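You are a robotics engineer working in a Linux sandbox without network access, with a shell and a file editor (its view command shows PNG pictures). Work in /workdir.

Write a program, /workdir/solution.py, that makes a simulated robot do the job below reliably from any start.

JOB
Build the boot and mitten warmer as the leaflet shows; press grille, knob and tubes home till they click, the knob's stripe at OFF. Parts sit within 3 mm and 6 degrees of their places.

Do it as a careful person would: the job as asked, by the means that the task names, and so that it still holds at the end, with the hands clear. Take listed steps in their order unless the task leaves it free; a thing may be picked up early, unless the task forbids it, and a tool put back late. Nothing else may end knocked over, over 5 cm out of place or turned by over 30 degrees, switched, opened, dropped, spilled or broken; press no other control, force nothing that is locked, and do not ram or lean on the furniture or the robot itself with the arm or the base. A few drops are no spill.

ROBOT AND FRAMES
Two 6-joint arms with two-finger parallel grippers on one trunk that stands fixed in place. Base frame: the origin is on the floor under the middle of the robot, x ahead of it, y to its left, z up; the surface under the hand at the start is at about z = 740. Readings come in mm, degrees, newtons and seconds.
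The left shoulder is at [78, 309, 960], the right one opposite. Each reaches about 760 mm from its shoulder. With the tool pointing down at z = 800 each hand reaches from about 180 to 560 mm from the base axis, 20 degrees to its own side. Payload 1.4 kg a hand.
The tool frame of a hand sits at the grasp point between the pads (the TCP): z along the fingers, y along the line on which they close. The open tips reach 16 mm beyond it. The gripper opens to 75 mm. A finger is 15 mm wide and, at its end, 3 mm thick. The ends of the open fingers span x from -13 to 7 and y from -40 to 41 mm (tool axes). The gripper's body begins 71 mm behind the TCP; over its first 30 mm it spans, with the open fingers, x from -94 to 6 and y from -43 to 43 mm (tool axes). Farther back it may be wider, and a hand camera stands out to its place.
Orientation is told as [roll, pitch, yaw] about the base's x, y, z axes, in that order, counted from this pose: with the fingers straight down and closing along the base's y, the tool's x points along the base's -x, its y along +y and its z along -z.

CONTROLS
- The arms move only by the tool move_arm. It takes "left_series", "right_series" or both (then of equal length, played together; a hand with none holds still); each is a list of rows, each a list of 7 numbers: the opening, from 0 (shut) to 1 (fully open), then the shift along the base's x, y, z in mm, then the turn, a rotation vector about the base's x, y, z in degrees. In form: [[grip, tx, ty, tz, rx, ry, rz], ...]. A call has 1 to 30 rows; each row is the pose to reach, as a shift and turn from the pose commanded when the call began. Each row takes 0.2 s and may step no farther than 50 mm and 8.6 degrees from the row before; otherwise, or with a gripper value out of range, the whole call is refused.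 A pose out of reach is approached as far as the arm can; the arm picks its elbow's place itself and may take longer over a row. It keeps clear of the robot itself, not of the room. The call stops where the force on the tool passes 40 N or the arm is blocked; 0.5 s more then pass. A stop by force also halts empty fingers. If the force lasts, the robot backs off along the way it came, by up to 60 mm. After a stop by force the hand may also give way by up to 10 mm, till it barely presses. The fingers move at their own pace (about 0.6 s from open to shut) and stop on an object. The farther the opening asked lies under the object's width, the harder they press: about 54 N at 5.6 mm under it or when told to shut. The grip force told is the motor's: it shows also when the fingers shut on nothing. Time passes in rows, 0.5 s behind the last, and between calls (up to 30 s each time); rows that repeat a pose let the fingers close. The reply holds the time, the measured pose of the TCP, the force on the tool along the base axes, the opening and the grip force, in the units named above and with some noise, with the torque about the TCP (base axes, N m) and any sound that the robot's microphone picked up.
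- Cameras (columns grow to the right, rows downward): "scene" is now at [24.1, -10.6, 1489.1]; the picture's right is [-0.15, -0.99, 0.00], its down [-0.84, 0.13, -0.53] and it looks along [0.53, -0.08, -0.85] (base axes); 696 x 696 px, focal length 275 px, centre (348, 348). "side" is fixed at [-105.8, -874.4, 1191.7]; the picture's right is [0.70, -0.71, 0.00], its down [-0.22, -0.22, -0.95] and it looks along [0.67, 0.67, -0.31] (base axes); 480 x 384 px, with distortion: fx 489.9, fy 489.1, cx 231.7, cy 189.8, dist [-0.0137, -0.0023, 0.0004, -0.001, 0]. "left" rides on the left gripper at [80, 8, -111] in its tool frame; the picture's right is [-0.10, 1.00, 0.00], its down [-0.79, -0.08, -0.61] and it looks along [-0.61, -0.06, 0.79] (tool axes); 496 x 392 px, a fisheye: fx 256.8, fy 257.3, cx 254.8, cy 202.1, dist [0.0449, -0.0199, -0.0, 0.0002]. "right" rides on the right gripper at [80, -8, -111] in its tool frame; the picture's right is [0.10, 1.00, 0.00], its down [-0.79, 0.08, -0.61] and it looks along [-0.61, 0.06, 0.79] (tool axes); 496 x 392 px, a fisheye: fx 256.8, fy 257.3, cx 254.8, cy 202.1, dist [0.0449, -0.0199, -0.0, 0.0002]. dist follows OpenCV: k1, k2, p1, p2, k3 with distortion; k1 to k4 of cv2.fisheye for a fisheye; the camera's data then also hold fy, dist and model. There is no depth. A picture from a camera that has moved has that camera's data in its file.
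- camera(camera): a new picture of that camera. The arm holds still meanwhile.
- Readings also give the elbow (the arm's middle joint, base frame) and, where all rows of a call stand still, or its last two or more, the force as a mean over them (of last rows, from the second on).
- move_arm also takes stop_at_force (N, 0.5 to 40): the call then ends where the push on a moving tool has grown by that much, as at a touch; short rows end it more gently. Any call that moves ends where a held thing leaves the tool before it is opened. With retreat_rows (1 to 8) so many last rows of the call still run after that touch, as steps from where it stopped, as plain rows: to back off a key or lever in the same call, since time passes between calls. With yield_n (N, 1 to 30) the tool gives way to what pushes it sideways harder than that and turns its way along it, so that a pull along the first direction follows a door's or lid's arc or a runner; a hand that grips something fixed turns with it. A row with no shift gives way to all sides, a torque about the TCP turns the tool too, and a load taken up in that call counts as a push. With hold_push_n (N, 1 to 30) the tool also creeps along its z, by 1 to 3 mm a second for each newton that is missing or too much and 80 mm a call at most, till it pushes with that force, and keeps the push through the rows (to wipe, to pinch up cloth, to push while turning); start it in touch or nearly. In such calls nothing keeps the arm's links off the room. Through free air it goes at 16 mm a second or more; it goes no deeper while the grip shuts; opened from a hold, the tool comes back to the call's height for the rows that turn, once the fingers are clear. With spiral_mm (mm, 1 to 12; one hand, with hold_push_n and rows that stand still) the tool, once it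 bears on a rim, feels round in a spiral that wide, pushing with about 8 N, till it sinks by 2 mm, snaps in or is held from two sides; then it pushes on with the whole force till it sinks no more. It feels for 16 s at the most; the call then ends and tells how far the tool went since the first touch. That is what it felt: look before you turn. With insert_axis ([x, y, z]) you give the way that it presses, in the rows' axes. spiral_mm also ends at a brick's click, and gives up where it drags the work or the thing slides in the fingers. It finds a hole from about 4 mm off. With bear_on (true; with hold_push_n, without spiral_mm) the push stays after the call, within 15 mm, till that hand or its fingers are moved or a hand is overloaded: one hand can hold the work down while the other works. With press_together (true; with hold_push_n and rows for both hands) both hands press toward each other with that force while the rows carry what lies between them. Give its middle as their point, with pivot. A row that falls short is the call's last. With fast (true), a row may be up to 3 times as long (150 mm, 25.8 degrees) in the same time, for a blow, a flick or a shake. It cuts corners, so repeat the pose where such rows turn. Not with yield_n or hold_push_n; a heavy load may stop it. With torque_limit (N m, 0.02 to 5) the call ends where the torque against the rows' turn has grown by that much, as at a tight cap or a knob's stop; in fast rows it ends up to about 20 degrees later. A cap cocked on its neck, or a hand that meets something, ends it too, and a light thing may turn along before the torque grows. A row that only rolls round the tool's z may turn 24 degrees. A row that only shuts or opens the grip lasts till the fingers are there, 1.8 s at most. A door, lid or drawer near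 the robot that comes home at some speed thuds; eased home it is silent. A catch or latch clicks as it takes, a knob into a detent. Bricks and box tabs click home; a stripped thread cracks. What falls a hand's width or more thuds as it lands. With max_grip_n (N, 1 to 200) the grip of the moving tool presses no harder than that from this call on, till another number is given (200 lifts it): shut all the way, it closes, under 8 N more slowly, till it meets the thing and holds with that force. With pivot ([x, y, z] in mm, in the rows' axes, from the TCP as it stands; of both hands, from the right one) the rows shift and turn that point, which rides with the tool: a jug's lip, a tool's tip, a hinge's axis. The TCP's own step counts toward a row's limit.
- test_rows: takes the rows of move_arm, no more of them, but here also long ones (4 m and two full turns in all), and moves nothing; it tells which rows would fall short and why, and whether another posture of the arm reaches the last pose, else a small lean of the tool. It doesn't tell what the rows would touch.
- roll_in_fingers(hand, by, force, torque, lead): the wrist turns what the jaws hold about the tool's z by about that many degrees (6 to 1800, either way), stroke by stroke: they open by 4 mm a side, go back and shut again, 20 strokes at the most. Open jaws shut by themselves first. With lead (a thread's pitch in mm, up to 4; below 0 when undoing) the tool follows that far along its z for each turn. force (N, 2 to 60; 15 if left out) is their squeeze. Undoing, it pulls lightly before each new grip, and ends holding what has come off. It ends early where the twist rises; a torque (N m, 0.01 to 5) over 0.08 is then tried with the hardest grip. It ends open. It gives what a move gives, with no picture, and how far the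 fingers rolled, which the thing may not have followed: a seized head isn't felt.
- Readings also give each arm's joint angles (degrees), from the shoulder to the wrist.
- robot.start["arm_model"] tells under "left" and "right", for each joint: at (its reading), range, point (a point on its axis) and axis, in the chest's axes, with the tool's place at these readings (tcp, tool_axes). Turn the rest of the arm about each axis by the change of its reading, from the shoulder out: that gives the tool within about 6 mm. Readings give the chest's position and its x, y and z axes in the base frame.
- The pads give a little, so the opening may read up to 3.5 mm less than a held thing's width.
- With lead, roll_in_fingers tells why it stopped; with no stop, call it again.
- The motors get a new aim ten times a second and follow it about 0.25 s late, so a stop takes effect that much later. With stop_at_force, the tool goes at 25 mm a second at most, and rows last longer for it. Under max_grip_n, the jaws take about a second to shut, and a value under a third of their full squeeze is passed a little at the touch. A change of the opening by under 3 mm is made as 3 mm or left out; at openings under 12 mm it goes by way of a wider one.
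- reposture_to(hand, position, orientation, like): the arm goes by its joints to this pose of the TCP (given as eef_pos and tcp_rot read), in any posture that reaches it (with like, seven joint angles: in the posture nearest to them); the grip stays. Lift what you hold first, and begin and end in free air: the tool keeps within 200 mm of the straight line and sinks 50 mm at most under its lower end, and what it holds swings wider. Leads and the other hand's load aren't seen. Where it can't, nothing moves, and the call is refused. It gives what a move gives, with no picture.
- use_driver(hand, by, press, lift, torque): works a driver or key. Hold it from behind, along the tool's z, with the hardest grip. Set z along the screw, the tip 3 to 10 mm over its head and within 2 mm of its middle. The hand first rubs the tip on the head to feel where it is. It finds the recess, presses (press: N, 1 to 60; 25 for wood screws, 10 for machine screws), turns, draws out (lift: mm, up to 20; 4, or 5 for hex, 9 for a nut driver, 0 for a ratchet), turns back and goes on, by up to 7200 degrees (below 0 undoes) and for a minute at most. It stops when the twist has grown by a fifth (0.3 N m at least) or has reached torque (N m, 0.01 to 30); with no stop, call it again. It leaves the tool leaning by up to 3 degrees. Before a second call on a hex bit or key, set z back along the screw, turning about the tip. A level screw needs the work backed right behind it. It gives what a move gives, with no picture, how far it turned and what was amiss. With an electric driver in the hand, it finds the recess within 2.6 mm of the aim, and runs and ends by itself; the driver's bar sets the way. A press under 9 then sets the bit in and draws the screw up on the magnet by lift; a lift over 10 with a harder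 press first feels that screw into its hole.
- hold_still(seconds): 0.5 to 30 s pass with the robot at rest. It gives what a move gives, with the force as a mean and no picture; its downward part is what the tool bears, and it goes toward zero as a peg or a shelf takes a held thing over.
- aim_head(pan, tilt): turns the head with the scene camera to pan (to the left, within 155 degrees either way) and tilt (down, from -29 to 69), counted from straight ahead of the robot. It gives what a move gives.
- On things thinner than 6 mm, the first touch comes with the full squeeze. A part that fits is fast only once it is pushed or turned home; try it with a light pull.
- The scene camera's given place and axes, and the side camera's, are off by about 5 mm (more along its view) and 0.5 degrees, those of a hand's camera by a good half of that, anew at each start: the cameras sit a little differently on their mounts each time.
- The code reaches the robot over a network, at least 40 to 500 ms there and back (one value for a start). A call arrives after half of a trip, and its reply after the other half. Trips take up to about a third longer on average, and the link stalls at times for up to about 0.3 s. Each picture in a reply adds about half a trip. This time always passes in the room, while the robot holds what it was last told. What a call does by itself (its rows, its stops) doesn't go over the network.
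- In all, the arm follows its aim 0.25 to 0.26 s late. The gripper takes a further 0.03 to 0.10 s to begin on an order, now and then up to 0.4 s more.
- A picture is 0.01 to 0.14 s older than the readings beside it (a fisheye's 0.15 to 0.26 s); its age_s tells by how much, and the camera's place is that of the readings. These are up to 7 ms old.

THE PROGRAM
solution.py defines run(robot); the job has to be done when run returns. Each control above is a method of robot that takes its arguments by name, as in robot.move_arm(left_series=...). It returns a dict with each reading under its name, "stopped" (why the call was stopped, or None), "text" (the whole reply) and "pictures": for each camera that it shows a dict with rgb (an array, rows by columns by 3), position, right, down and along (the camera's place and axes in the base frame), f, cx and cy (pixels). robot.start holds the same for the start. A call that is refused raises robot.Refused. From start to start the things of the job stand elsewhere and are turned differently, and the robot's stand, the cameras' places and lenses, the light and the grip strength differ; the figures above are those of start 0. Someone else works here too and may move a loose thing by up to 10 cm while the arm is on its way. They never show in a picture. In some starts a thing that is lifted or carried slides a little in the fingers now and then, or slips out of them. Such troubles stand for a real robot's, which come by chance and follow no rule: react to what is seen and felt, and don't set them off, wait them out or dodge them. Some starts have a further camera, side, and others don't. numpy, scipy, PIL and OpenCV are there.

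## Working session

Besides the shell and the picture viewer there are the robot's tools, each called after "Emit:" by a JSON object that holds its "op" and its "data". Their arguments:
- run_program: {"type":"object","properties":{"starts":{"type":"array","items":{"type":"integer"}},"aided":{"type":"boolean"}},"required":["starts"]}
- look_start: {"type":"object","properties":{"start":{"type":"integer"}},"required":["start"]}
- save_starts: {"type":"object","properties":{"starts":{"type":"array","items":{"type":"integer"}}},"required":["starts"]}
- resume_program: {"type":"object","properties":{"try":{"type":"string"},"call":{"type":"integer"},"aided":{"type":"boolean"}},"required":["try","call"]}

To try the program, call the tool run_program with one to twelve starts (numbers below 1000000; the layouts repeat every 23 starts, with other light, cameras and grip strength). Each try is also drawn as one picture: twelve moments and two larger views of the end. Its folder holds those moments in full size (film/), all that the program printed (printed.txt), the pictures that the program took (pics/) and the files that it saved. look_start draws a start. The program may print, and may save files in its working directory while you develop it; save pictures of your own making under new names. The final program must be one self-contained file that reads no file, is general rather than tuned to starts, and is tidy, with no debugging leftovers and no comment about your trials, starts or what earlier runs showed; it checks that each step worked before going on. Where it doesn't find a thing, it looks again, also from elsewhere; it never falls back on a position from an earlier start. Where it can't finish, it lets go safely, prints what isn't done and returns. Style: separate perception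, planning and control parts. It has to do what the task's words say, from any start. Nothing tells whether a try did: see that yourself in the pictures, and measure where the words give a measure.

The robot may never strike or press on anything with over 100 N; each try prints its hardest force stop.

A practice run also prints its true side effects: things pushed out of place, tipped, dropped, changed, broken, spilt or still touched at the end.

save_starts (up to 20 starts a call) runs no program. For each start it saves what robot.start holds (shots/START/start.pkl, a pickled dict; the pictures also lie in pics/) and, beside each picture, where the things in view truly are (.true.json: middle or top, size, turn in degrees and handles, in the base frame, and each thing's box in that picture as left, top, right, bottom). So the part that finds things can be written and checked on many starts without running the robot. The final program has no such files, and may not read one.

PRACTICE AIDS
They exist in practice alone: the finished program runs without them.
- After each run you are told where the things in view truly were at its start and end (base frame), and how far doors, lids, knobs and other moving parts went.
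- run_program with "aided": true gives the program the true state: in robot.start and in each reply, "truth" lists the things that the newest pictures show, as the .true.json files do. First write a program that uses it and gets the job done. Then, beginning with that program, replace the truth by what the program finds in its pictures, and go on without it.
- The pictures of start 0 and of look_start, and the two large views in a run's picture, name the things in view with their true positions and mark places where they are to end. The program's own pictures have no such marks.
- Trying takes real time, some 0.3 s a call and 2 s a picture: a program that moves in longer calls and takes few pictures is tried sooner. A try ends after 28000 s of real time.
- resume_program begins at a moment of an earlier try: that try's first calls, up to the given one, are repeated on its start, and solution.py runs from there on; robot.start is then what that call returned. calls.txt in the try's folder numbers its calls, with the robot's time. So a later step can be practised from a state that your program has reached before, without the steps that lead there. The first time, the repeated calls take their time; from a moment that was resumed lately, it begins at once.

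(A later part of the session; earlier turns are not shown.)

View /workdir/runs/019_start4/film.png

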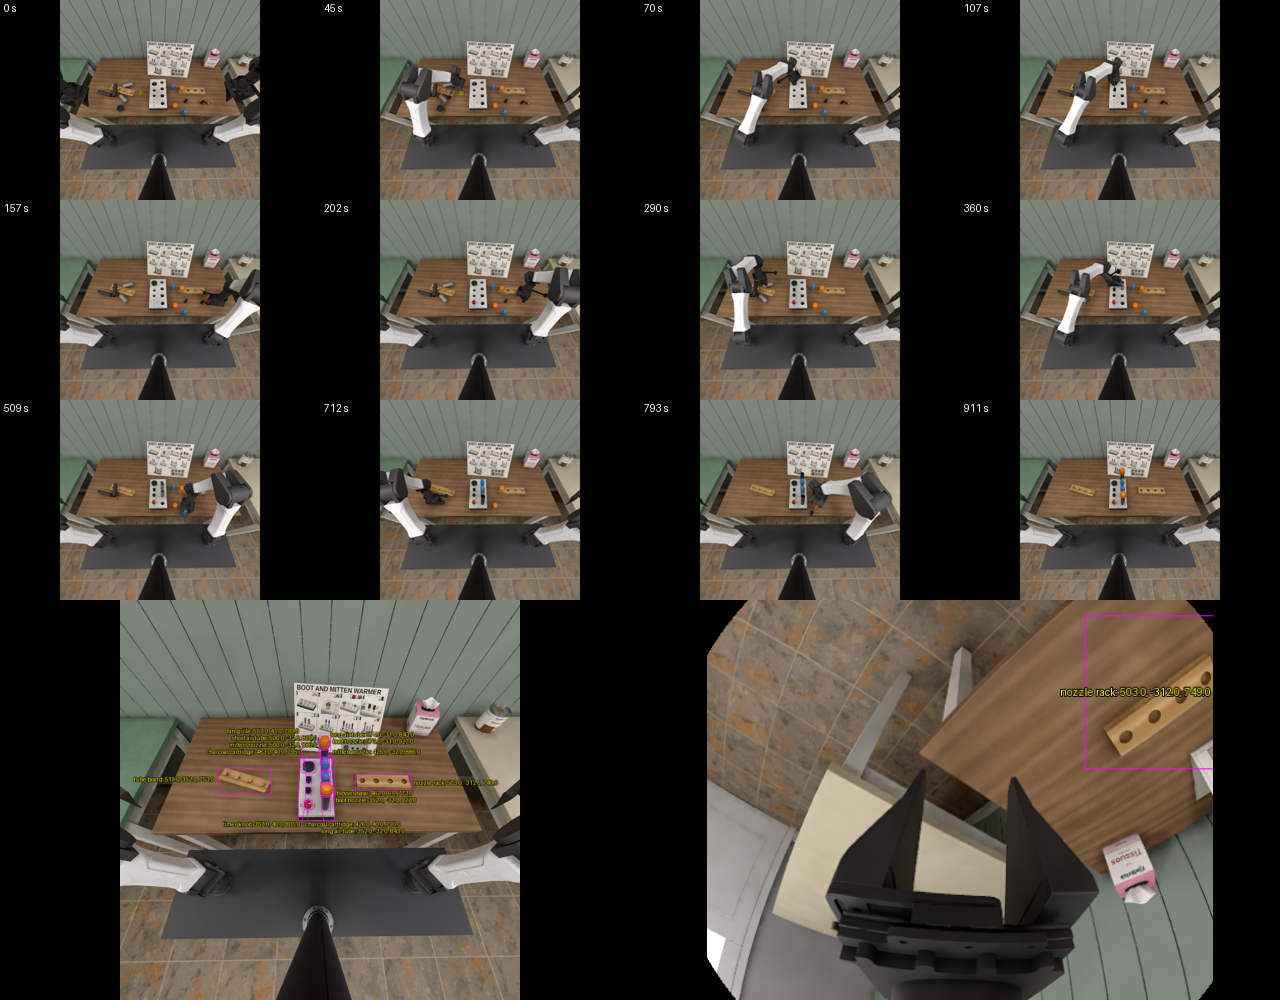

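```bash
cd /workdir && cp solution.py dev/good019.py && awk '/======== short/{f=1} f' runs/019_start4/log.txt | grep -v "steer:\|let_go\| look: " | cut -c1-190 | head -210
```

```text
[122   265] supply ======== short tube (real 414s, 36 pics)
[122   265]  next_move: short tube left cost 8.2 sure True from [576. 309. 758.] lean 43 roll -8 to (-37.0, 38.0) lean 48 hold 12 open 44 
[122   265]  route: right 109 min gap 14 
[125   278]  find: board [520.8 362.3 752. ] lean 0  
[125   278]  measure: short tube True sup 0.99 vis 1.00 moved 4.6mm 10.4d [571.9 307.8 759.5] lean 84 ERR [ 2.8 -1.4 -2.5] tilt est 84 true 98 
[125   278]  measure: long tube True sup 0.88 vis 0.86 moved 12.3mm 0.2d [508.5 417.7 766.8] lean 89 ERR [ 2.9 -0.4 -1.2] tilt est 89 true 90 
[125   278]  measure: board True sup 0.98 vis 0.74 moved 4.2mm 1.6d [521.  358.2 752.7] lean 0  
[125   278]  find_foot 
[125   278]   weigh_ends: -2.8 
[127   281]   measure: short tube True sup 0.97 vis 1.00 moved 1.1mm 1.9d [571.6 307.9 760.6] lean 98 ERR [ 2.5 -1.3 -1.4] tilt est 82 true 98 
[127   281]   measure: long tube False  [508.5 417.7 766.8] lean 89 ERR [ 2.9 -0.4 -1.2] tilt est 89 true 90 
[127   281]   measure: board True sup 1.00 vis 0.49 moved 6.1mm 0.2d [517.8 356.2 747.8] lean 0  
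[127   281]   weigh_ends: 11.4 
[127   281]  find_foot: odds 14.3 axis [ 0.4 -0.9 -0.1] 
[127   281]  next_move: short tube left cost 10.2 sure True from [572. 308. 761.] lean 8 roll -0 to [360. 500. 756.] lean 0 hold 0 open 44 
[131   294]  measure: short tube True sup 0.79 vis 1.00 moved 2.0mm 2.6d [571.2 308.1 762.5] lean 96 ERR [ 2.1 -1.2  0.5] tilt est 84 true 98 
[134   301]  grip: width 30.4 at [ 1.6 -0.   5.6] ax 90.0 0.0 
[136   303]  measure_held: sup 0.81 vis 0.69 moved 1.8mm 0.6d at [ 1.2 -0.2  7.3] ax 90.6 -0.0 ERR [ 1.8 -1.3  0.2] tilt est 83 true 98 
[136   303]  put_down 
[138   307]   measure_held: sup 0.82 vis 0.71 moved 2.4mm 0.3d at [1.3 0.1 8. ] ax 90.2 -0.2 ERR [2.6 0.5 1.2] tilt est 90 true 92 
[143   317] supply ======== short tube (real 487s, 41 pics)
[143   317]  next_move: short tube left cost 4.2 sure True from [361. 500. 756.] lean 48 roll 0 to (-37.0, 38.0) lean 42 hold 12 open 44 
[145   324]  measure: short tube True sup 0.97 vis 1.00 moved 8.0mm 0.7d [353.  500.2 754.1] lean 91 ERR [ 4.6  0.8 -1.9] tilt est 89 true 90 
[145   324]  measure: long tube True sup 0.94 vis 0.68 moved 3.3mm 1.1d [482.1 512.5 758. ] lean 91 ERR [2.8 0.5 2. ] tilt est 89 true 90 
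[145   324]  next_move: short tube left cost 5.0 sure True from [353. 500. 754.] lean 49 roll -0 to (-37.0, 38.0) lean 42 hold 12 open 44 
[148   332]  measure: short tube True sup 0.94 vis 1.00 moved 6.4mm 0.7d [352.  495.6 758.3] lean 90 ERR [ 3.7 -3.9  2.3] tilt est 90 true 90 
[151   339]  grip: width 30.8 at [-7.8  0.  16. ] ax 42.0 0.0 
[153   342]  measure_held: sup 0.80 vis 0.69 moved 2.7mm 0.7d at [-9.2 -0.  18.3] ax 42.7 -0.0 ERR [ 1.9 -0.4  1.6] tilt est 89 true 90 
[153   342]  fit 
[153   342]   route: left 127 min gap 15 
[156   351]   measure_held: sup 0.71 vis 0.69 moved 2.0mm 2.5d at [-9.6  0.2 16.7] ax 44.5 -0.1 ERR [-0.7  2.1  2.6] tilt est 2 true 0 
[161   368]   seek: False 
[163   370]   measure_held: sup 0.88 vis 0.69 moved 1.7mm 0.5d at [-8.3  0.2 17.6] ax 42.5 -0.2 ERR [-0.8  0.3  2.6] tilt est 3 true 3 
[166   379]   seek: True 
[167   382]   TEXT move_arm None snap
[168   384]   press: True 
[171   388]   measure_seated: short tube True sup 0.78 vis 0.75 moved 0.7mm 0.3d lean 0.3 ERR [-1.3 -0.9  0.6] tilt est 0 true 0 
[171   388] supply ======== short tube (real 608s, 47 pics)
[171   388]  next_move: short tube left cost 10.1 sure True from [423. 324. 756.] lean 1 roll 0 to [360. 200. 756.] lean 0 hold 0 open 44 
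[173   395]  measure: short tube True sup 0.96 vis 1.00 moved 1.0mm 0.3d [423.1 323.8 755.6] lean 90 ERR [ 1.6  0.  -0.4] tilt est 90 true 90 
[173   395]  measure: long tube True sup 0.91 vis 0.88 moved 1.6mm 0.9d [509.2 416.5 767.8] lean 89 ERR [ 1.9 -1.5 -0.2] tilt est 89 true 90 
[173   395]  measure: board True sup 0.84 vis 0.69 moved 7.4mm 0.2d [525.2 355.9 747.8] lean 0  
[173   395]  find_foot 
[173   395]   weigh_ends: 4.5 
[175   400]   measure: short tube True sup 0.96 vis 1.00 moved 0.8mm 0.3d [423.9 323.9 755.6] lean 90 ERR [ 2.4  0.2 -0.4] tilt est 90 true 90 
[175   400]   measure: long tube True sup 0.78 vis 0.75 moved 3.4mm 1.2d [507.2 416.9 770.5] lean 90 ERR [-0.  -1.1  2.5] tilt est 90 true 90 
[175   400]   measure: board True sup 0.66 vis 0.62 moved 1.8mm 0.1d [525.9 354.6 749. ] lean 0  
[175   400]   weigh_ends: 19.0 
[175   400]  find_foot: odds 23.6 axis [0.7 0.7 0. ] 
[175   400]  next_move: short tube left cost 10.2 sure True from [424. 324. 756.] lean 0 roll 0 to [360. 200. 756.] lean 0 hold 0 open 44 cpu 3s
[178   410]  measure: short tube True sup 0.86 vis 1.00 moved 2.0mm 0.6d [422.2 324.1 756.7] lean 90 ERR [0.7 0.4 0.7] tilt est 90 true 90 
[181   418]  grip: width 30.4 at [-0.4  0.   7.2] ax -89.9 0.0 
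[183   420]  measure_held: sup 0.82 vis 0.69 moved 0.6mm 0.8d at [-0.9 -0.1  7.3] ax -89.1 0.1 ERR [0.3 0.8 0.2] tilt est 89 true 90 
[183   420]  put_down 
[186   429]   measure_held: sup 0.68 vis 0.69 moved 0.8mm 0.4d at [-0.9 -0.1  7.8] ax -89.5 0.1 ERR [-0.5 -1.1 -0.1] tilt est 90 true 90 
[191   439] supply ======== short tube (real 675s, 52 pics)
[191   439]  next_move: short tube right cost 4.2 sure True from [359. 199. 756.] lean 48 roll 0 to (37.0, 38.0) lean 42 hold 12 open 44 
[192   446]  route: right 110 min gap 38 
[194   451]  measure: short tube True sup 0.94 vis 1.00 moved 10.3mm 2.5d [349.5 204.  754.8] lean 88 ERR [-0.6  0.5 -1.2] tilt est 88 true 90 
[194   451]  next_move: short tube right cost 4.1 sure True from [350. 204. 755.] lean 52 roll -0 to (37.0, 38.0) lean 36 hold 24 open 44 
[197   458]  measure: short tube True sup 0.93 vis 1.00 moved 3.0mm 2.3d [348.4 201.6 756.3] lean 90 ERR [-1.8 -1.8  0.3] tilt est 90 true 90 
[199   464]  grip: width 30.8 at [-13.5   0.   27.5] ax 35.8 -0.0 
[201   466]  measure_held: sup 0.83 vis 0.67 moved 1.4mm 1.0d at [-14.5  -0.7  28.2] ax 36.4 0.8 ERR [-2.  -2.   0.8] tilt est 89 true 89 
[201   466]  fit 
[204   475]   measure_held: sup 0.77 vis 0.68 moved 1.2mm 1.3d at [-13.6  -1.   28.1] ax 36.1 1.2 ERR [-0.9 -0.6  2.7] tilt est 1 true 0 
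[207   484]   seek: True 
[208   488]   TEXT move_arm None snap
[209   490]   press: True 
[212   493]   measure_seated: short tube True sup 0.72 vis 0.83 moved 0.6mm 0.1d lean 0.1 ERR [-0.8  0.2  0.5] tilt est 0 true 0 
[212   493] supply ======== mitten nozzle (real 728s, 57 pics)
[212   493]  next_move: mitten nozzle right cost 2.7 sure True from [ 278. -204.  779.] lean 10 roll 0 to (37.0, 38.0) lean 10 hold -11 open 46 
[214   498]  measure: mitten nozzle True sup 0.97 vis 1.00 moved 0.5mm 0.2d [ 277.3 -203.1  778.9] lean 0 ERR [-1.5  0.1 -0.1] tilt est 0 true 0 
[214   498]  measure: boot nozzle True sup 0.88 vis 1.00 moved 1.2mm 0.5d [ 335.7 -131.9  775.5] lean 1 ERR [-0.9  0.1  1.5] tilt est 1 true 0 
[214   498]  next_move: mitten nozzle right cost 2.7 sure True from [ 277. -203.  779.] lean 10 roll -0 to (37.0, 38.0) lean 10 hold -11 open 46 
[217   505]  measure: mitten nozzle True sup 0.89 vis 1.00 moved 1.3mm 0.4d [ 276.8 -202.7  780.1] lean 1 ERR [-2.   0.5  1.1] tilt est 1 true 0 
[219   511]  grip: width 32.9 at [ 0.9 -0.  -2.7] ax 10.0 0.0 
[221   513]  measure_held: sup 0.87 vis 0.46 moved 0.2mm 0.3d at [ 1.1  0.  -2.6] ax 9.7 0.1 ERR [-1.8  0.   1.5] tilt est 0 true 0 
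[221   513]  fit 
[224   520]   measure_held: sup 0.83 vis 0.45 moved 0.2mm 0.5d at [ 1.   0.2 -2.7] ax 9.5 -0.2 ERR [0.1 0.1 0.8] tilt est 0 true 0 
[224   520]   measure_seated: short tube True sup 0.45 vis 0.22 moved 0.3mm 0.0d lean 0.0 ERR [-0.7  0.1 -0. ] tilt est 0 true 0 
[227   529]   seek: True 
[231   534]   measure_seated: mitten nozzle True sup 0.76 vis 1.00 moved 0.3mm 0.7d lean 0.0 ERR [-0.7  0.1  1. ] tilt est 0 true 0 
[231   534] supply ======== mitten nozzle (real 769s, 62 pics)
[231   534]  next_move: mitten nozzle right cost 2.9 sure True from [ 533. -130.  779.] lean 20 roll -0 to (-37.0, 38.0) lean 20 hold -11 open 46 
[233   538]  measure: mitten nozzle True sup 0.97 vis 1.00 moved 0.5mm 0.0d [ 532.2 -130.5  779.1] lean 0 ERR [-1.1 -0.8  0.1] tilt est 0 true 0 
[233   538]  measure: boot nozzle True sup 0.85 vis 1.00 moved 5.7mm 0.1d [ 506.5 -207.8  781.1] lean 0 ERR [-2.   0.   1.1] tilt est 0 true 0 
[233   538]  measure: rack True sup 0.95 vis 0.48 moved 2.5mm 0.1d [ 504.1 -309.7  760.1] lean 0  
[233   538]  next_move: mitten nozzle right cost 2.9 sure True from [ 532. -131.  779.] lean 20 roll 0 to (-37.0, 38.0) lean 20 hold -11 open 46 
[237   550]  measure: mitten nozzle True sup 0.89 vis 1.00 moved 0.8mm 1.1d [ 532.6 -129.9  779.4] lean 1 ERR [-0.8 -0.6  0.4] tilt est 1 true 0 
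[240   558]  grip: width 33.2 at [-2.8 -0.  -1.5] ax -20.1 0.0 
[242   560]  measure_held: sup 0.95 vis 0.47 moved 1.2mm 1.0d at [-1.7  0.2 -1.5] ax -19.1 0.1 ERR [-0.7 -0.3  0.8] tilt est 1 true 1 
[242   560]  fit 
[245   567]   measure_held: sup 0.85 vis 0.49 moved 1.5mm 0.3d at [-1.5  0.  -0.9] ax -20.0 0.3 ERR [-0.3 -0.5 -0.2] tilt est 1 true 2 
[245   567]   measure_seated: short tube None sup 0.85 vis 0.18 moved 0.4mm 0.4d lean 0.3 ERR [-1.3  0.1  0.6] tilt est 0 true 0 
[248   576]   seek: True 
[252   582]   measure_seated: mitten nozzle True sup 0.87 vis 0.75 moved 0.7mm 0.3d lean 0.3 ERR [-1.5  0.3  1.6] tilt est 0 true 0 
[252   582] supply ======== long tube (real 822s, 67 pics)
[252   582]  next_move: long tube left cost 9.9 sure True from [482. 512. 758.] lean 1 roll -0 to [380. 180. 756.] lean 0 hold -0 open 44 cpu 6s
[252   582]  route: right 115 min gap 6 
[255   596]  measure: long tube True sup 0.88 vis 1.00 moved 1.5mm 1.6d [482.4 512.8 756.5] lean 90 ERR [2.2 1.3 0.5] tilt est 90 true 90 
[255   596]  measure: long tube True sup 0.94 vis 1.00 moved 2.9mm 0.3d [509.  418.5 769. ] lean 90 ERR [2.5 1.  1. ] tilt est 90 true 90 
[255   596]  measure: board True sup 1.00 vis 0.33 moved 5.8mm 0.5d [522.8 359.  751.3] lean 0  
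[255   596]  find_foot 
[255   596]   weigh_ends: -0.2 
[257   602]   measure: long tube True sup 0.95 vis 1.00 moved 1.5mm 1.3d [482.5 514.2 757. ] lean 89 ERR [2.3 2.8 1. ] tilt est 89 true 90 
[257   602]   measure: long tube True sup 0.95 vis 0.68 moved 0.8mm 0.6d [509.  419.3 768.9] lean 90 ERR [2.4 1.7 0.9] tilt est 90 true 90 
[257   602]   measure: board True sup 0.90 vis 0.41 moved 1.2mm 0.9d [523.  357.9 751.6] lean 1  
[257   602]   weigh_ends: 8.0 
[257   602]  find_foot: odds 8.2 axis [-0.3 -0.9  0. ] 
[257   602]  next_move: long tube left cost 3.3 sure True from [482. 514. 757.] lean 53 roll 0 to (111.0, 38.0) lean 36 hold 0 open 44 
[260   610]  measure: long tube False  [482.5 514.2 757. ] lean 89 ERR [2.3 2.8 1. ] tilt est 89 true 90 
[260   610] Setback: the long tube is not as expected.
[260   610] clear_hands 
[261   613] supply ======== long tube (real 854s, 70 pics)
[261   613]  next_move: long tube left cost 5.3 sure True from [482. 514. 757.] lean 35 roll 0 to (111.0, 38.0) lean 54 hold 46 open 44 cpu 3s
[263   621]  measure: long tube True sup 0.92 vis 0.99 moved 1.1mm 1.2d [482.9 514.1 756. ] lean 88 ERR [2.6 2.6 0. ] tilt est 88 true 90 
[263   621]  measure: long tube True sup 0.83 vis 0.72 moved 1.7mm 0.3d [508.7 417.7 768.1] lean 90 ERR [2.1 0.2 0.1] tilt est 90 true 90 
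[263   621]  measure: board True sup 0.95 vis 0.35 moved 2.5mm 3.1d [525.5 357.6 751.3] lean 4  
[263   621]  next_move: long tube left cost 5.2 sure True from [483. 514. 756.] lean 34 roll -0 to (111.0, 38.0) lean 54 hold 46 open 44 
[266   630]  measure: long tube True sup 0.76 vis 0.66 moved 2.4mm 1.3d [481.4 513.1 757.7] lean 89 ERR [1.2 1.7 1.7] tilt est 89 true 90 
[268   636]  grip: width 30.8 at [-35.4   0.   35.2] ax 54.1 0.0 
[270   638]  measure_held: sup 0.89 vis 0.72 moved 2.7mm 1.5d at [-33.9   0.3  33. ] ax 55.4 -0.5 ERR [ 0.2 -0.9  2.8] tilt est 90 true 90 
[270   638]  fit 
[270   638]   route: left 116 min gap 15 
[274   650]   measure_held: sup 0.95 vis 0.72 moved 2.7mm 1.8d at [-33.8   0.5  33.1] ax 55.8 -0.6 ERR [0.2 1.7 2.5] tilt est 1 true 1 
[277   659]   seek: True 
[278   662]   TEXT move_arm None snap
[279   664]   press: True 
[282   667]   measure_seated: long tube True sup 0.82 vis 0.85 moved 0.6mm 0.1d lean 0.1 ERR [-0.8  0.4 -0. ] tilt est 0 true 0 
[282   667] supply ======== long tube (real 921s, 75 pics)
[282   667]  next_move: long tube left cost 11.2 sure True from [509. 418. 768.] lean 7 roll -7 to [380. 380. 756.] lean 0 hold -32 open 44 
[284   676]  measure: long tube True sup 0.92 vis 1.00 moved 1.8mm 0.6d [508.5 418.6 766.5] lean 90 ERR [ 1.9  1.  -1.5] tilt est 90 true 90 
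[284   676]  measure: board True sup 0.87 vis 0.81 moved 2.3mm 3.4d [525.3 355.9 749.7] lean 8  
[284   676]  find_foot 
[284   676]   weigh_ends: 5.8 
[286   680]   measure: long tube True sup 0.95 vis 1.00 moved 1.8mm 10.4d [508.5 416.9 767. ] lean 90 ERR [ 1.9 -0.7 -1. ] tilt est 90 true 90 
[286   680]   measure: board True sup 0.76 vis 0.31 moved 3.9mm 3.7d [521.7 357.  750.7] lean 4  
[286   680]   weigh_ends: 20.5 
[286   680]  find_foot: odds 26.2 axis [1.  0.1 0. ] 
[286   680]  next_move: long tube left cost 11.3 sure True from [508. 417. 767.] lean 0 roll 0 to [380. 380. 756.] lean 0 hold -46 open 44 
[289   690]  measure: long tube True sup 0.84 vis 0.98 moved 1.9mm 11.5d [508.  418.3 768.2] lean 90 ERR [1.4 0.7 0.2] tilt est 90 true 90 
[292   698]  grip: width 30.8 at [-45.4  -0.    8.4] ax -90.0 -0.0 
[294   700]  measure_held: sup 0.86 vis 0.58 moved 0.8mm 0.4d at [-44.9  -0.5   8.8] ax -89.6 -0.0 ERR [1.3 0.3 0.3] tilt est 90 true 91 
[294   700]  put_down 
[296   704]   measure_held: sup 0.83 vis 0.57 moved 0.9mm 0.3d at [-44.6  -0.1   8.7] ax -89.8 -0.2 ERR [1.3 2.2 1.1] tilt est 90 true 91 
[301   715] supply ======== long tube (real 968s, 80 pics)
[301   715]  next_move: long tube left cost 5.2 sure True from [380. 382. 756.] lean 36 roll -0 to (-111.0, 38.0) lean 54 hold 0 open 44 
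[303   717]  measure: long tube True sup 1.00 vis 1.00 moved 1.3mm 1.1d [378.9 381.3 756.1] lean 89 ERR [-0.8  0.2  0.1] tilt est 89 true 90 
[303   717]  measure: board True sup 0.94 vis 0.80 moved 1.4mm 2.9d [523.1 356.6 750.9] lean 7  
[303   717]  next_move: long tube left cost 5.0 sure True from [379. 381. 756.] lean 35 roll -0 to (-111.0, 38.0) lean 54 hold 0 open 44 
[306   721]  measure: long tube True sup 0.91 vis 0.92 moved 1.4mm 0.7d [379.2 381.3 754.7] lean 90 ERR [-0.5  0.2 -1.3] tilt est 90 true 90 
[308   727]  grip: width 30.8 at [ 0.1 -0.   7.6] ax -53.7 -0.0 
[310   729]  measure_held: sup 0.92 vis 0.44 moved 0.7mm 0.3d at [ 0.8 -0.2  7.5] ax -53.9 0.2 ERR [-0.2  0.6 -1.4] tilt est 90 true 90 
[310   729]  fit 
[313   739]   measure_held: sup 0.74 vis 0.44 moved 1.0mm 0.6d at [ 1.  -0.3  7.8] ax -53.1 -0.1 ERR [-0.5 -2.6 -0. ] tilt est 0 true 1 
[317   752]   seek: True 
[318   756]   TEXT move_arm stopped in row 12 (left hand): the arm was blocked; the commanded pose is now the measured one snap
[320   759]   press: True 
[323   762]   measure_seated: long tube True sup 0.88 vis 0.67 moved 0.7mm 0.3d lean 0.3 ERR [-0.8 -1.5 -0.8] tilt est 0 true 0 
[323   762] supply ======== boot nozzle (real 1025s, 85 pics)
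[323   762]  next_move: boot nozzle right cost 2.0 sure True from [ 336. -132.  775.] lean 15 roll -1 to (111.0, 38.0) lean 15 hold -0 open 57 
[323   762]  route: NONE 
[323   762]  route: NONE cpu 5s
[323   762]  route: NONE cpu 8s
[323   762] Setback: no free way for the arm.
[323   762] clear_hands 
[324   773] supply ======== boot nozzle (real 1039s, 85 pics)
[324   773]  next_move: boot nozzle right cost 2.0 sure True from [ 336. -132.  775.] lean 15 roll -1 to (111.0, 38.0) lean 15 hold -0 open 57 
[324   773]  route: left 108 min gap 4 
[327   785]  measure: boot nozzle True sup 0.89 vis 1.00 moved 1.8mm 1.0d [ 336.1 -130.4  774.7] lean 1 ERR [0.1 0.7 0.7] tilt est 1 true 0 
[327   785]  next_move: boot nozzle right cost 2.0 sure True from [ 336. -130.  775.] lean 15 roll 0 to (111.0, 38.0) lean 15 hold -0 open 57 
[330   793]  measure: boot nozzle True sup 0.83 vis 1.00 moved 2.5mm 2.3d [ 334.3 -129.7  776.4] lean 3 ERR [-1.9  1.6  2.4] tilt est 3 true 0 
[332   799]  grip: width 44.4 at [-0.9 -0.   7.3] ax -15.0 -0.0 
[334   801]  measure_held: sup 0.74 vis 0.56 moved 1.2mm 1.1d at [-1.1 -0.2  8.5] ax -14.2 -0.7 ERR [0.6 0.7 0.7] tilt est 3 true 0 
[334   801]  fit 
[337   809]   measure_held: sup 0.69 vis 0.57 moved 1.6mm 0.6d at [-1.2 -0.2  8.9] ax -15.5 -0.4 ERR [-0.5  4.9 -0.7] tilt est 2 true 3 
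[337   809]   measure_seated: long tube True sup 0.74 vis 0.49 moved 3.2mm 1.6d lean 1.6 ERR [-0.6  3.1 -0.4] tilt est 2 true 0 
[340   819]   seek: True 
[344   824]   measure_seated: boot nozzle True sup 0.79 vis 0.86 moved 0.3mm 0.1d lean 1.6 ERR [-0.7  5.6  0.4] tilt est 2 true 0 
[344   824] supply ======== boot nozzle (real 1101s, 90 pics)
[344   824]  next_move: boot nozzle right cost 3.0 sure True from [ 506. -208.  781.] lean 35 roll -0 to (-111.0, 38.0) lean 35 hold -0 open 57 
[346   830]  measure: boot nozzle True sup 0.83 vis 0.92 moved 2.7mm 0.8d [ 506.8 -210.4  780.7] lean 1 ERR [-1.9  4.2  0.7] tilt est 1 true 0 
[346   830]  measure: rack True sup 0.77 vis 0.44 moved 3.9mm 1.3d [ 505.4 -310.   756.4] lean 1  
[346   830]  next_move: boot nozzle right cost 2.9 sure True from [ 507. -210.  781.] lean 35 roll -1 to (-111.0, 38.0) lean 35 hold -0 open 57 
[349   838]  measure: boot nozzle True sup 0.80 vis 0.79 moved 3.0mm 0.4d [ 506.9 -207.4  781.2] lean 1 ERR [-1.8  7.2  1.2] tilt est 1 true 0 
[351   844]  grip: width 44.4 at [-0.5 -0.   7.6] ax -34.9 0.0 
[353   846]  measure_held: sup 0.78 vis 0.57 moved 0.6mm 2.3d at [-0.8  0.   7.1] ax -32.6 0.2 ERR [-0.6  3.3  0.2] tilt est 2 true 1 
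[353   846]  fit 
[356   852]   measure_held: sup 0.90 vis 0.59 moved 0.5mm 1.4d at [-0.9  0.3  7.5] ax -33.5 -0.2 ERR [0.1 3.9 1.4] tilt est 2 true 3 
[356   852]   measure_seated: long tube True sup 0.52 vis 0.38 moved 2.9mm 1.7d lean 1.7 ERR [-0.4  1.8 -0.3] tilt est 2 true 0 
[358   858]   TEXT move_arm None pop
[359   861]   seek: True 
[363   866]   measure_seated: boot nozzle True sup 0.87 vis 0.79 moved 0.5mm 0.2d lean 1.7 ERR [ 1.1  4.2 -0.6] tilt est 2 true 0 
[363   866] press_anew 
[363   866]  pressing_move: long tube right cost 2.0 sure True from [574. -31. 842.] lean 42 roll 0 to (-111.0, 38.0) lean 42 hold 0 open 44 
[365   872]  measure_seated: long tube None sup 0.27 vis 0.12 moved 1.5mm 1.2d lean 1.7 ERR [ 0.6  1.8 -1.3] tilt est 2 true 0 
[368   878]  measure_seated: long tube None sup 0.00 vis 0.00 moved 0.0mm 0.0d lean 0.0 ERR [-1.5 -3.6 -1.5] tilt est 0 true 0 
[371   885]  grip: width 30.8 at [ 1.1 -0.   6.5] ax 41.8 -0.0 
[373   891]  TEXT move_arm stopped in row 12 (right hand): the arm was blocked; the commanded pose is now the measured one snap
[375   894]  press: True 
[377   897] inspect 
[380   906]  measure_seated: impeller None sup 0.00 vis 0.00 moved 0.0mm 0.0d lean 0.0 ERR [ 0. -1. -0.] tilt est 0 true 0 
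[380   906]  measure_seated: grille True sup 0.91 vis 0.62 moved 0.3mm 0.1d lean 0.0 ERR [-0.  -1.   0.5] tilt est 0 true 0 
[380   906]  measure_seated: knob True sup 0.94 vis 1.00 moved 0.3mm 0.1d lean 0.0 ERR [0.  0.  0.5] tilt est 0 true 0 yaw err 0.0 
[380   906]  measure_seated: cartridge True sup 0.71 vis 0.57 moved 0.7mm 0.2d lean 0.0 ERR [-0.  0.  0.] tilt est 0 true 0 
[380   906]  measure_seated: cartridge True sup 0.79 vis 0.55 moved 0.3mm 0.1d lean 0.0 ERR [-1.  0.  0.] tilt est 0 true 0 
[380   906]  measure_seated: short tube True sup 0.69 vis 0.27 moved 0.5mm 0.4d lean 0.4 ERR [-1.4 -0.3  0. ] tilt est 0 true 0 
[380   906]  measure_seated: short tube True sup 0.52 vis 0.23 moved 0.1mm 0.1d lean 0.1 ERR [-1.1 -0.1 -0. ] tilt est 0 true 0 
[380   906]  measure_seated: mitten nozzle None sup 0.91 vis 0.18 moved 0.2mm 0.1d lean 0.0 ERR [-0.7  0.1  1. ] tilt est 0 true 0 
[380   906]  measure_seated: mitten nozzle True sup 0.94 vis 0.80 moved 1.2mm 0.4d lean 0.3 ERR [-1.5  0.3  1.6] tilt est 0 true 0 
```

```bash
cd /workdir && awk '$0~/^\[31[0-9]|^\[32[0-4]|^\[33[7-9]|^\[3[4-7][0-9]/' runs/019_start4/log.txt | grep "steer\|look:\|TEXT\|supply" | cut -c1-150; echo; grep "look:" runs/019_start4/log.txt | awk '{print $0}' | grep -c "base False"; grep -v "steer:\|let_go\| look: \|measure: \(board\|rack\)\|weigh\|find_foot $\|fit $" runs/019_start13/log.txt | awk '/======== mitten/{f=1} f' | grep "TEXT\|seek\|press\|held\|seated\|False\|route" | cut -c1-170 | head -70
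```

```text
[310   729]  look: left base False  
[313   739]   look: left base True sup 0.95 vis 0.21 moved 1.0mm 0.3d surprise 1.3 
[315   745]   steer: aim [0. 0.] F 3.0 h -1.0 circ 0 -> [ 0.6 -0.4 -0.7] w 30.8 
[316   749]   steer: aim [0. 0.] F 3.0 h -1.0 circ 1.1 -> [ 1.1 -1.2 -7.9] w 30.8 
[317   752]   steer: aim [ 1.1 -1.2] F 4 h -20.0 circ 0 -> [  1.5  -1.8 -18.8] w 30.8 
[318   756]   TEXT move_arm stopped in row 12 (left hand): the arm was blocked; the commanded pose is now the measured one snap
[320   759]   steer: aim [ 1.5 -1.8] F 0 h -18.8 circ 0 -> [ -0.4  -3.1 -20.6] w 30.8 
[323   762]   look: left base True sup 0.94 vis 0.20 moved 1.7mm 0.2d surprise 4.0 
[323   762] supply ======== boot nozzle (real 1025s, 85 pics)
[324   773] supply ======== boot nozzle (real 1039s, 85 pics)
[337   809]   look: right base True sup 0.63 vis 0.48 moved 3.6mm 2.9d surprise 11.7 
[339   816]   steer: aim [-0.  0.] F 3.0 h -1.0 circ 0 -> [-1.1  0.5 -7.4] w 44.4 
[340   819]   steer: aim [-1.1  0.5] F 4 h -17.0 circ 0 -> [ -1.    1.4 -17.5] w 44.4 
[344   824]   look: right base True sup 0.65 vis 0.46 moved 1.5mm 1.9d surprise 7.6 
[344   824] supply ======== boot nozzle (real 1101s, 90 pics)
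[346   830]  look: right base False  
[349   838]  look: right base False  
[353   846]  look: right base True sup 0.86 vis 0.13 moved 4.2mm 0.3d surprise 4.2 
[356   852]   look: right base False  
[358   858]   TEXT move_arm None pop
[358   858]   steer: aim [0. 0.] F 3.0 h -1.0 circ 0 -> [ -6.7  -2.6 -12.4] w 44.4 
[359   861]   steer: aim [-6.7 -2.6] F 4 h -17.0 circ 0 -> [ -2.4  -0.4 -15.4] w 44.4 
[363   866]   look: right base False  
[365   872]  look: right base True sup 0.92 vis 0.33 moved 5.5mm 1.0d surprise 4.1 
[368   878]  look: right base True sup 0.97 vis 0.20 moved 1.4mm 0.2d surprise 1.8 
[372   887]  steer: aim [0. 0.] F 2 h -19.5 circ 0 -> [ -1.5  -1.9 -21.3] w 30.4 
[373   891]  TEXT move_arm stopped in row 12 (right hand): the arm was blocked; the commanded pose is now the measured one snap
[375   894]  steer: aim [-1.5 -1.9] F 0 h -21.3 circ 0 -> [ -1.4  -1.5 -22.5] w 30.4 

49
[219   520]  measure_held: sup 1.00 vis 0.47 moved 0.9mm 0.2d at [ 2.1 -0.  -2.6] ax 15.0 0.2 ERR [ 0.6 -1.   0.1] tilt est 1 true 0 
[222   525]   measure_held: sup 0.68 vis 0.47 moved 1.0mm 0.1d at [ 2.   0.1 -2.4] ax 15.1 0.1 ERR [0.2 1.1 0.9] tilt est 0 true 1 
[222   525]   measure_seated: short tube None sup 0.00 vis 0.06 moved 0.1mm 0.0d lean 0.1 ERR [-0.1  0.1  0.5] tilt est 0 true 0 
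[225   535]   seek: True 
[229   539]   measure_seated: mitten nozzle True sup 0.65 vis 1.00 moved 0.8mm 0.5d lean 0.1 ERR [-0.2  0.1  1.5] tilt est 0 true 0 
[229   539]  route: right 112 min gap 20 
[240   568]  measure_held: sup 0.87 vis 0.47 moved 0.6mm 0.8d at [-5.9 -0.2 -2.2] ax -28.9 -0.1 ERR [ 1.9  0.3 -1. ] tilt est 2 true 1 
[243   576]   measure_held: sup 0.90 vis 0.47 moved 0.6mm 0.9d at [-5.6 -0.  -2.2] ax -30.6 -0.1 ERR [ 0.8  0.7 -1.5] tilt est 2 true 2 
[243   576]   measure_seated: short tube True sup 0.73 vis 0.54 moved 0.5mm 0.3d lean 0.3 ERR [-0.1 -0.5  0. ] tilt est 0 true 0 
[247   589]   seek: True 
[251   594]   measure_seated: mitten nozzle True sup 0.76 vis 0.80 moved 1.1mm 0.3d lean 0.3 ERR [-0.2  0.2  1. ] tilt est 0 true 0 
[251   594]  route: right 111 min gap 7 
[251   594]  route: right 111 min gap 7 
[256   615]   measure: long tube False sup 0.97 vis 1.00 moved 3.8mm 0.7d [512.  271.7 767.7] lean 90 ERR [-0.1 -0.2 -0.3] tilt est 90 true 90 
[264   631]  measure_held: sup 0.92 vis 0.76 moved 0.7mm 0.3d at [-4.3  0.1  5.7] ax 42.5 -0.2 ERR [-0.5  0.8  1.8] tilt est 90 true 90 
[267   641]   measure_held: sup 0.89 vis 0.77 moved 0.8mm 0.2d at [-3.2  0.3  5.4] ax 42.3 -0.2 ERR [-0.   1.1  1.9] tilt est 0 true 0 
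[270   650]   seek: True 
[271   653]   TEXT move_arm None snap
[272   655]   press: True 
[275   658]   measure_seated: long tube True sup 0.76 vis 0.66 moved 0.9mm 0.2d lean 0.2 ERR [-0.3 -0.1  0.4] tilt est 0 true 0 
[276   665]  route: right 127 min gap 27 
[280   674]  route: right 142 min gap 25 
[291   701]  measure_held: sup 0.87 vis 0.46 moved 3.6mm 1.7d at [-58.4  -1.5   5.3] ax -88.6 -0.9 ERR [ 0.5 -0.7  1.3] tilt est 89 true 91 
[293   706]   measure_held: sup 0.85 vis 0.46 moved 3.5mm 1.6d at [-57.9  -1.5   5.1] ax -88.8 -1.0 ERR [-0.3 -0.8  1. ] tilt est 90 true 91 
[299   723]  route: right 116 min gap 41 
[309   745]  measure_held: sup 0.87 vis 0.79 moved 1.8mm 0.2d at [ 0.3 -0.3  9.6] ax 36.0 0.0 ERR [-0.   1.2  1.4] tilt est 89 true 89 
[309   745]   route: right 112 min gap 15 
[313   755]   measure_held: sup 0.72 vis 0.80 moved 1.6mm 0.5d at [1.4 0.4 9.6] ax 35.7 -0.5 ERR [0.4 0.9 0.8] tilt est 0 true 0 
[316   765]   seek: True 
[317   768]   TEXT move_arm None snap
[318   770]   press: True 
[321   773]   measure_seated: long tube True sup 0.99 vis 0.66 moved 0.4mm 0.2d lean 0.2 ERR [ 0.2  0.2 -0.2] tilt est 0 true 0 
[323   778]  measure: boot nozzle False sup 0.82 vis 1.00 moved 0.5mm 0.2d [ 526.9 -302.1  774.3] lean 0 ERR [ 3.1 -2.3  0.3] tilt est 0 true 0 
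[330   793]  measure_held: sup 0.75 vis 0.56 moved 1.3mm 0.1d at [-0.7 -0.3  8.5] ax -19.9 0.1 ERR [ 1.   0.3 -2.2] tilt est 1 true 1 
[333   800]   measure_held: sup 0.71 vis 0.57 moved 2.0mm 1.3d at [-0.3 -0.   9. ] ax -21.2 0.1 ERR [-0.4 -0.8 -1. ] tilt est 2 true 3 
[333   800]   measure_seated: long tube True sup 0.71 vis 0.52 moved 0.5mm 0.3d lean 0.3 ERR [-0.2 -0.4 -0.5] tilt est 0 true 0 
[336   810]   seek: True 
[340   814]   measure_seated: boot nozzle True sup 0.66 vis 0.85 moved 0.9mm 0.1d lean 0.3 ERR [-0.4 -0.8  0.3] tilt est 0 true 0 
[349   835]  measure_held: sup 0.86 vis 0.57 moved 2.0mm 3.4d at [-0.6 -0.3  8.8] ax -31.9 0.1 ERR [ 1.4  0.6 -0.8] tilt est 2 true 1 
[352   842]   measure_held: sup 0.84 vis 0.57 moved 1.5mm 1.5d at [-0.2 -0.2  8.6] ax -33.7 -0.3 ERR [-0.2 -2.  -0.5] tilt est 2 true 3 
[352   842]   measure_seated: long tube True sup 0.79 vis 0.57 moved 0.4mm 0.4d lean 0.4 ERR [-0.2 -0.4 -0.6] tilt est 0 true 0 
[354   848]   TEXT move_arm None pop
[355   850]   seek: True 
[359   855]   measure_seated: boot nozzle True sup 0.58 vis 0.80 moved 0.8mm 0.2d lean 0.4 ERR [-0.2  0.  -0.8] tilt est 0 true 0 
[359   855] press_anew 
[359   855]  pressing_move: long tube left cost 1.9 sure True from [499.  56. 842.] lean 42 roll 0 to (-111.0, 38.0) lean 42 hold 0 open 44 
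[359   855]  route: right 121 min gap 8 
[362   865]  measure_seated: long tube None sup 0.12 vis 0.09 moved 0.3mm 0.2d lean 0.4 ERR [-0.2 -0.4 -1.6] tilt est 0 true 0 
[365   872]  measure_seated: long tube None sup 0.00 vis 0.00 moved 0.0mm 0.0d lean 0.0 ERR [-1.4  0.4 -1.5] tilt est 0 true 0 
[369   883]  TEXT move_arm None snap
[370   886]  press: True 
[375   896]  measure_seated: impeller None sup 0.00 vis 0.00 moved 0.0mm 0.0d lean 0.0 ERR [-0.  0. -0.] tilt est 0 true 0 
[375   896]  measure_seated: grille True sup 0.98 vis 1.00 moved 0.5mm 0.2d lean 0.0 ERR [-0.   0.   0.5] tilt est 0 true 0 
[375   896]  measure_seated: knob None sup 0.95 vis 0.18 moved 0.3mm 0.0d lean 0.0 ERR [ 0.  -0.   0.5] tilt est 0 true 0 yaw err 0.0 
[375   896]  measure_seated: cartridge True sup 0.70 vis 0.55 moved 1.0mm 0.2d lean 0.0 ERR [-0.  0. -0.] tilt est 0 true 0 
[375   896]  measure_seated: cartridge True sup 0.72 vis 0.54 moved 0.9mm 0.2d lean 0.0 ERR [-0. -0. -0.] tilt est 0 true 0 
[375   896]  measure_seated: short tube True sup 0.49 vis 0.45 moved 2.2mm 1.4d lean 1.4 ERR [-2.2 -0.1 -0.3] tilt est 1 true 0 
[375   896]  measure_seated: short tube True sup 0.61 vis 0.30 moved 0.1mm 0.1d lean 0.1 ERR [-0.   0.1  0. ] tilt est 0 true 0 
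[375   896]  measure_seated: mitten nozzle True sup 1.00 vis 0.50 moved 1.2mm 0.2d lean 0.3 ERR [-0.2  0.2  1. ] tilt est 0 true 0 
[375   896]  measure_seated: mitten nozzle True sup 1.00 vis 0.73 moved 1.3mm 0.2d lean 0.1 ERR [-0.2  0.1  1.5] tilt est 0 true 0 
[375   896]  measure_seated: long tube True sup 0.84 vis 0.38 moved 0.2mm 0.0d lean 0.0 ERR [ 0.1  0.1 -0.5] tilt est 0 true 0 
[375   896]  measure_seated: long tube True sup 0.81 vis 0.38 moved 0.3mm 0.1d lean 0.1 ERR [ 0.   0.3 -0.5] tilt est 0 true 0 
[375   896]  measure_seated: boot nozzle True sup 0.89 vis 0.21 moved 0.6mm 0.1d lean 0.3 ERR [-0.4 -0.8  0.3] tilt est 0 true 0 
[375   896]  measure_seated: boot nozzle True sup 0.82 vis 0.76 moved 0.5mm 0.1d lean 0.4 ERR [ 0.8 -1.   0.2] tilt est 0 true 0 
```

```bash
cd /workdir && for r in 019_start4 019_start13; do grep "steer\|TEXT\|supply\|seek\|press:" runs/$r/log.txt | sed 's/(real.*//; s/steer: aim//; s/move_arm//; s/stopped in row 12.*one//' | tr -s ' ' | awk '/supply/{printf "\n%s %s: ", $(NF-1), $NF; next} {sub(/^\[[^]]*\]/,""); sub(/ w [0-9.]+ *$/,""); printf "%s |", $0}' | grep "|" | cut -c1-520; done
```

```text
======== impeller:  [0. 0.] F 3.0 h -1.0 circ 0 -> [-3.3 2.5 -7.1] | [-3.3 2.5] F 4 h -20.0 circ 0 -> [ -0.8 1.7 -19.3] | seek: True  |
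======== grille:  [0. 0.] F 3.0 h -1.0 circ 0 -> [-0.8 -0.1 -5.1] | [-0.8 -0.1] F 4 h -6.0 circ 0 -> [-0.6 -0.3 -5.5] | seek: True  | TEXT None snap | [-0.6 -0.3] F 21.0 h -5.5 circ 0 -> [-1. -1. -5.4] | [-0.6 -0.3] F 0 h -5.5 circ 0 -> [-1. -1.1 -7.6] | press: True  |
======== knob:  [0. 0.] F 3.0 h -1.0 circ 0 -> [-0.6 -0.3 -5.8] | [-0.6 -0.3] F 4 h -11.0 circ 0 -> [-1.3 1.3 -9.1] | seek: True  | TEXT None snap | [-1.3 1.3] F 21.0 h -9.1 circ 0 -> [-1.2 1.9 -9.8] | [-1.3 1.3] F 0 h -9.1 circ 0 -> [-2.1 1.2 -9.8] | press: True  |
======== cartridge:  [0. 0.] F 3.0 h -1.0 circ 0 -> [-0.7 -2.8 -8.8] | [-0.7 -2.8] F 4 h -20.0 circ 0 -> [ 0.5 -2.6 -23.1] | seek: True  |
======== cartridge:  [0. 0.] F 3.0 h -1.0 circ 0 -> [-0.4 -0.1 -9.3] | [-0.4 -0.1] F 4 h -20.0 circ 0 -> [ -0. -0.1 -21.4] | seek: True  |
short tube:  [0. 0.] F 3.0 h -1.0 circ 0 -> [0.8 0.4 1.7] | [0. 0.] F 3.0 h -1.0 circ 1.1 -> [ 0.8 -1.6 3.1] | [0. 0.] F 3.0 h 2.1 circ 1.6 -> [0.4 0.2 2.8] | [0. 0.] F 3.0 h 2.1 circ 2.2 -> [-0.8 -1.4 2.1] | seek: False  | [-0.8 -1.4] F 0 h 14.1 circ 0 -> [-1.7 -1.1 8.7] | [0. 0.] F 3.0 h -1.0 circ 0 -> [ 0.1 3.1 -14.6] | [0.1 3.1] F 4 h -20.0 circ 0 -> [ -0.2 0.3 -16. ] | seek: True  | TEXT None snap | [-0.2 0.3] F 21.0 h -16.0 circ 0 -> [ -0.2 1.5 -16. ] | [-0.2 0.3] F 0 h -16.0 circ 0 -> [ -0.9 -0.1 -16.3] | pr
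short tube:  [0. 0.] F 3.0 h -1.0 circ 0 -> [-1. -2.8 -7.6] | [-1. -2.8] F 4 h -20.0 circ 0 -> [ -0.5 -1. -16. ] | seek: True  | TEXT None snap | [-0.5 -1. ] F 21.0 h -16.0 circ 0 -> [ -0.7 -1.8 -17.9] | [-0.5 -1. ] F 0 h -16.0 circ 0 -> [ -0.1 -1.5 -16.4] | press: True  |
mitten nozzle:  [0. 0.] F 3.0 h -1.0 circ 0 -> [ 0.4 -1.5 -6.3] | [ 0.4 -1.5] F 4 h -17.0 circ 0 -> [ 0.9 -0.9 -17.3] | seek: True  |
mitten nozzle:  [0. 0.] F 3.0 h -1.0 circ 0 -> [ 0.1 -0. -9.1] | [ 0.1 -0. ] F 4 h -17.0 circ 0 -> [ 1.4 -0.3 -17.8] | seek: True  |
long tube:  [0. 0.] F 3.0 h -1.0 circ 0 -> [ 0.3 2.8 -7.3] | [0.3 2.8] F 4 h -20.0 circ 0 -> [ 0.5 1.1 -15.9] | seek: True  | TEXT None snap | [0.5 1.1] F 21.0 h -15.9 circ 0 -> [ 0.1 2.3 -16.6] | [0.5 1.1] F 0 h -15.9 circ 0 -> [ -0.2 1.7 -16.8] | press: True  |
long tube:  [0. 0.] F 3.0 h -1.0 circ 0 -> [ 0.6 -0.4 -0.7] | [0. 0.] F 3.0 h -1.0 circ 1.1 -> [ 1.1 -1.2 -7.9] | [ 1.1 -1.2] F 4 h -20.0 circ 0 -> [ 1.5 -1.8 -18.8] | seek: True  | TEXT snap | [ 1.5 -1.8] F 0 h -18.8 circ 0 -> [ -0.4 -3.1 -20.6] | press: True  |
boot nozzle:  [-0. 0.] F 3.0 h -1.0 circ 0 -> [-1.1 0.5 -7.4] | [-1.1 0.5] F 4 h -17.0 circ 0 -> [ -1. 1.4 -17.5] | seek: True  |
boot nozzle:  TEXT None pop | [0. 0.] F 3.0 h -1.0 circ 0 -> [ -6.7 -2.6 -12.4] | [-6.7 -2.6] F 4 h -17.0 circ 0 -> [ -2.4 -0.4 -15.4] | seek: True  | [0. 0.] F 2 h -19.5 circ 0 -> [ -1.5 -1.9 -21.3] | TEXT snap | [-1.5 -1.9] F 0 h -21.3 circ 0 -> [ -1.4 -1.5 -22.5] | press: True  |
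======== impeller:  [ 0. -0.] F 3.0 h -1.0 circ 0 -> [-1.8 2.2 -5.7] | [-1.8 2.2] F 4 h -20.0 circ 0 -> [ 0.6 2. -19.1] | seek: True  |
======== grille:  [ 0. -0.] F 3.0 h -1.0 circ 0 -> [-0.6 0.8 -5.8] | [-0.6 0.8] F 4 h -6.0 circ 0 -> [-0. -0.5 -5.2] | seek: True  | TEXT None snap | [-0. -0.5] F 21.0 h -5.2 circ 0 -> [-0.5 -1.6 -6.8] | [-0. -0.5] F 0 h -5.2 circ 0 -> [ 1.4 0.4 -5.8] | press: True  |
======== knob:  [-0. 0.] F 3.0 h -1.0 circ 0 -> [-0.4 1.4 -5. ] | [-0.4 1.4] F 4 h -11.0 circ 0 -> [ 0.4 1.2 -9.1] | seek: True  | TEXT None snap | [0.4 1.2] F 21.0 h -9.1 circ 0 -> [ 0.7 1.8 -9.9] | [0.4 1.2] F 0 h -9.1 circ 0 -> [ -0.4 0.3 -10.3] | press: True  |
======== cartridge:  [0. 0.] F 3.0 h -1.0 circ 0 -> [-0.6 -2.5 -5.5] | [-0.6 -2.5] F 4 h -20.0 circ 0 -> [ 1.5 -1.7 -22.9] | seek: True  |
======== cartridge:  [0. 0.] F 3.0 h -1.0 circ 0 -> [-0.5 -1.3 -3.2] | [-0.5 -1.3] F 4 h -20.0 circ 0 -> [-1.3 0. -3.6] | [0. 0.] F 3.0 h -4.6 circ 1.1 -> [ -0.2 -2. -19.3] | [-0.2 -2. ] F 4 h -20.0 circ 0 -> [ 1.6 -1.9 -23.3] | seek: True  |
short tube:  [0. 0.] F 3.0 h -1.0 circ 0 -> [ 0.6 -2.1 -6.8] | [ 0.6 -2.1] F 4 h -20.0 circ 0 -> [ 1.2 -1.3 -16.9] | seek: True  | TEXT None snap | [ 1.2 -1.3] F 21.0 h -16.9 circ 0 -> [ 2.3 -2.2 -17.7] | [ 1.2 -1.3] F 0 h -16.9 circ 0 -> [ 0.7 -1.1 -17.9] | press: True  |
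short tube:  [-0. 0.] F 3.0 h -1.0 circ 0 -> [-6. -1. -7.8] | [-6. -1.] F 4 h -20.0 circ 0 -> [ -1.3 1.9 -25.8] | seek: True  | TEXT snap | [-1.3 1.9] F 0 h -25.8 circ 0 -> [ -0.3 0.1 -27.3] | press: True  |
mitten nozzle:  [0. 0.] F 3.0 h -1.0 circ 0 -> [ 0.5 -1.1 -6.5] | [ 0.5 -1.1] F 4 h -17.0 circ 0 -> [ 0.8 -0.8 -17.8] | seek: True  |
mitten nozzle:  [0. 0.] F 3.0 h -1.0 circ 0 -> [-0.1 -1.8 -0.4] | [0. 0.] F 3.0 h -1.0 circ 1.1 -> [ 1.1 0.3 -4.9] | [1.1 0.3] F 4 h -17.0 circ 0 -> [ 0.9 1.9 -18.3] | seek: True  |
long tube:  [0. 0.] F 3.0 h -1.0 circ 0 -> [ 0.5 1.4 -11.9] | [0.5 1.4] F 4 h -20.0 circ 0 -> [ 2.4 1.4 -17.2] | seek: True  | TEXT None snap | [2.4 1.4] F 21.0 h -17.2 circ 0 -> [ 3.1 2.2 -19. ] | [2.4 1.4] F 0 h -17.2 circ 0 -> [ 0.7 1.9 -18.2] | press: True  |
long tube:  [0. 0.] F 3.0 h -1.0 circ 0 -> [ 1.3 -1.2 -8.3] | [ 1.3 -1.2] F 4 h -20.0 circ 0 -> [ 1.5 -0.1 -17.8] | seek: True  | TEXT None snap | [ 1.5 -0.1] F 21.0 h -17.8 circ 0 -> [ 3.6 -1.1 -19.4] | [ 1.5 -0.1] F 0 h -17.8 circ 0 -> [ 1.8 0.3 -18.5] | press: True  |
boot nozzle:  [0. 0.] F 3.0 h -1.0 circ 0 -> [-0.4 0.1 -7.7] | [-0.4 0.1] F 4 h -17.0 circ 0 -> [ 0.4 0.5 -18.5] | seek: True  |
boot nozzle:  TEXT None pop | [0. 0.] F 3.0 h -1.0 circ 0 -> [ -6.2 -4.2 -14.4] | [-6.2 -4.2] F 4 h -17.0 circ 0 -> [ -2.4 -2.4 -15. ] | seek: True  | [0. 0.] F 2 h -19.6 circ 0 -> [ 0.8 1.6 -19.7] | TEXT None snap | [0.8 1.6] F 21.0 h -19.7 circ 0 -> [ -0.2 2.9 -22.4] | [0.8 1.6] F 0 h -19.7 circ 0 -> [ -0.1 1.5 -21.1] | press: True  |
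```

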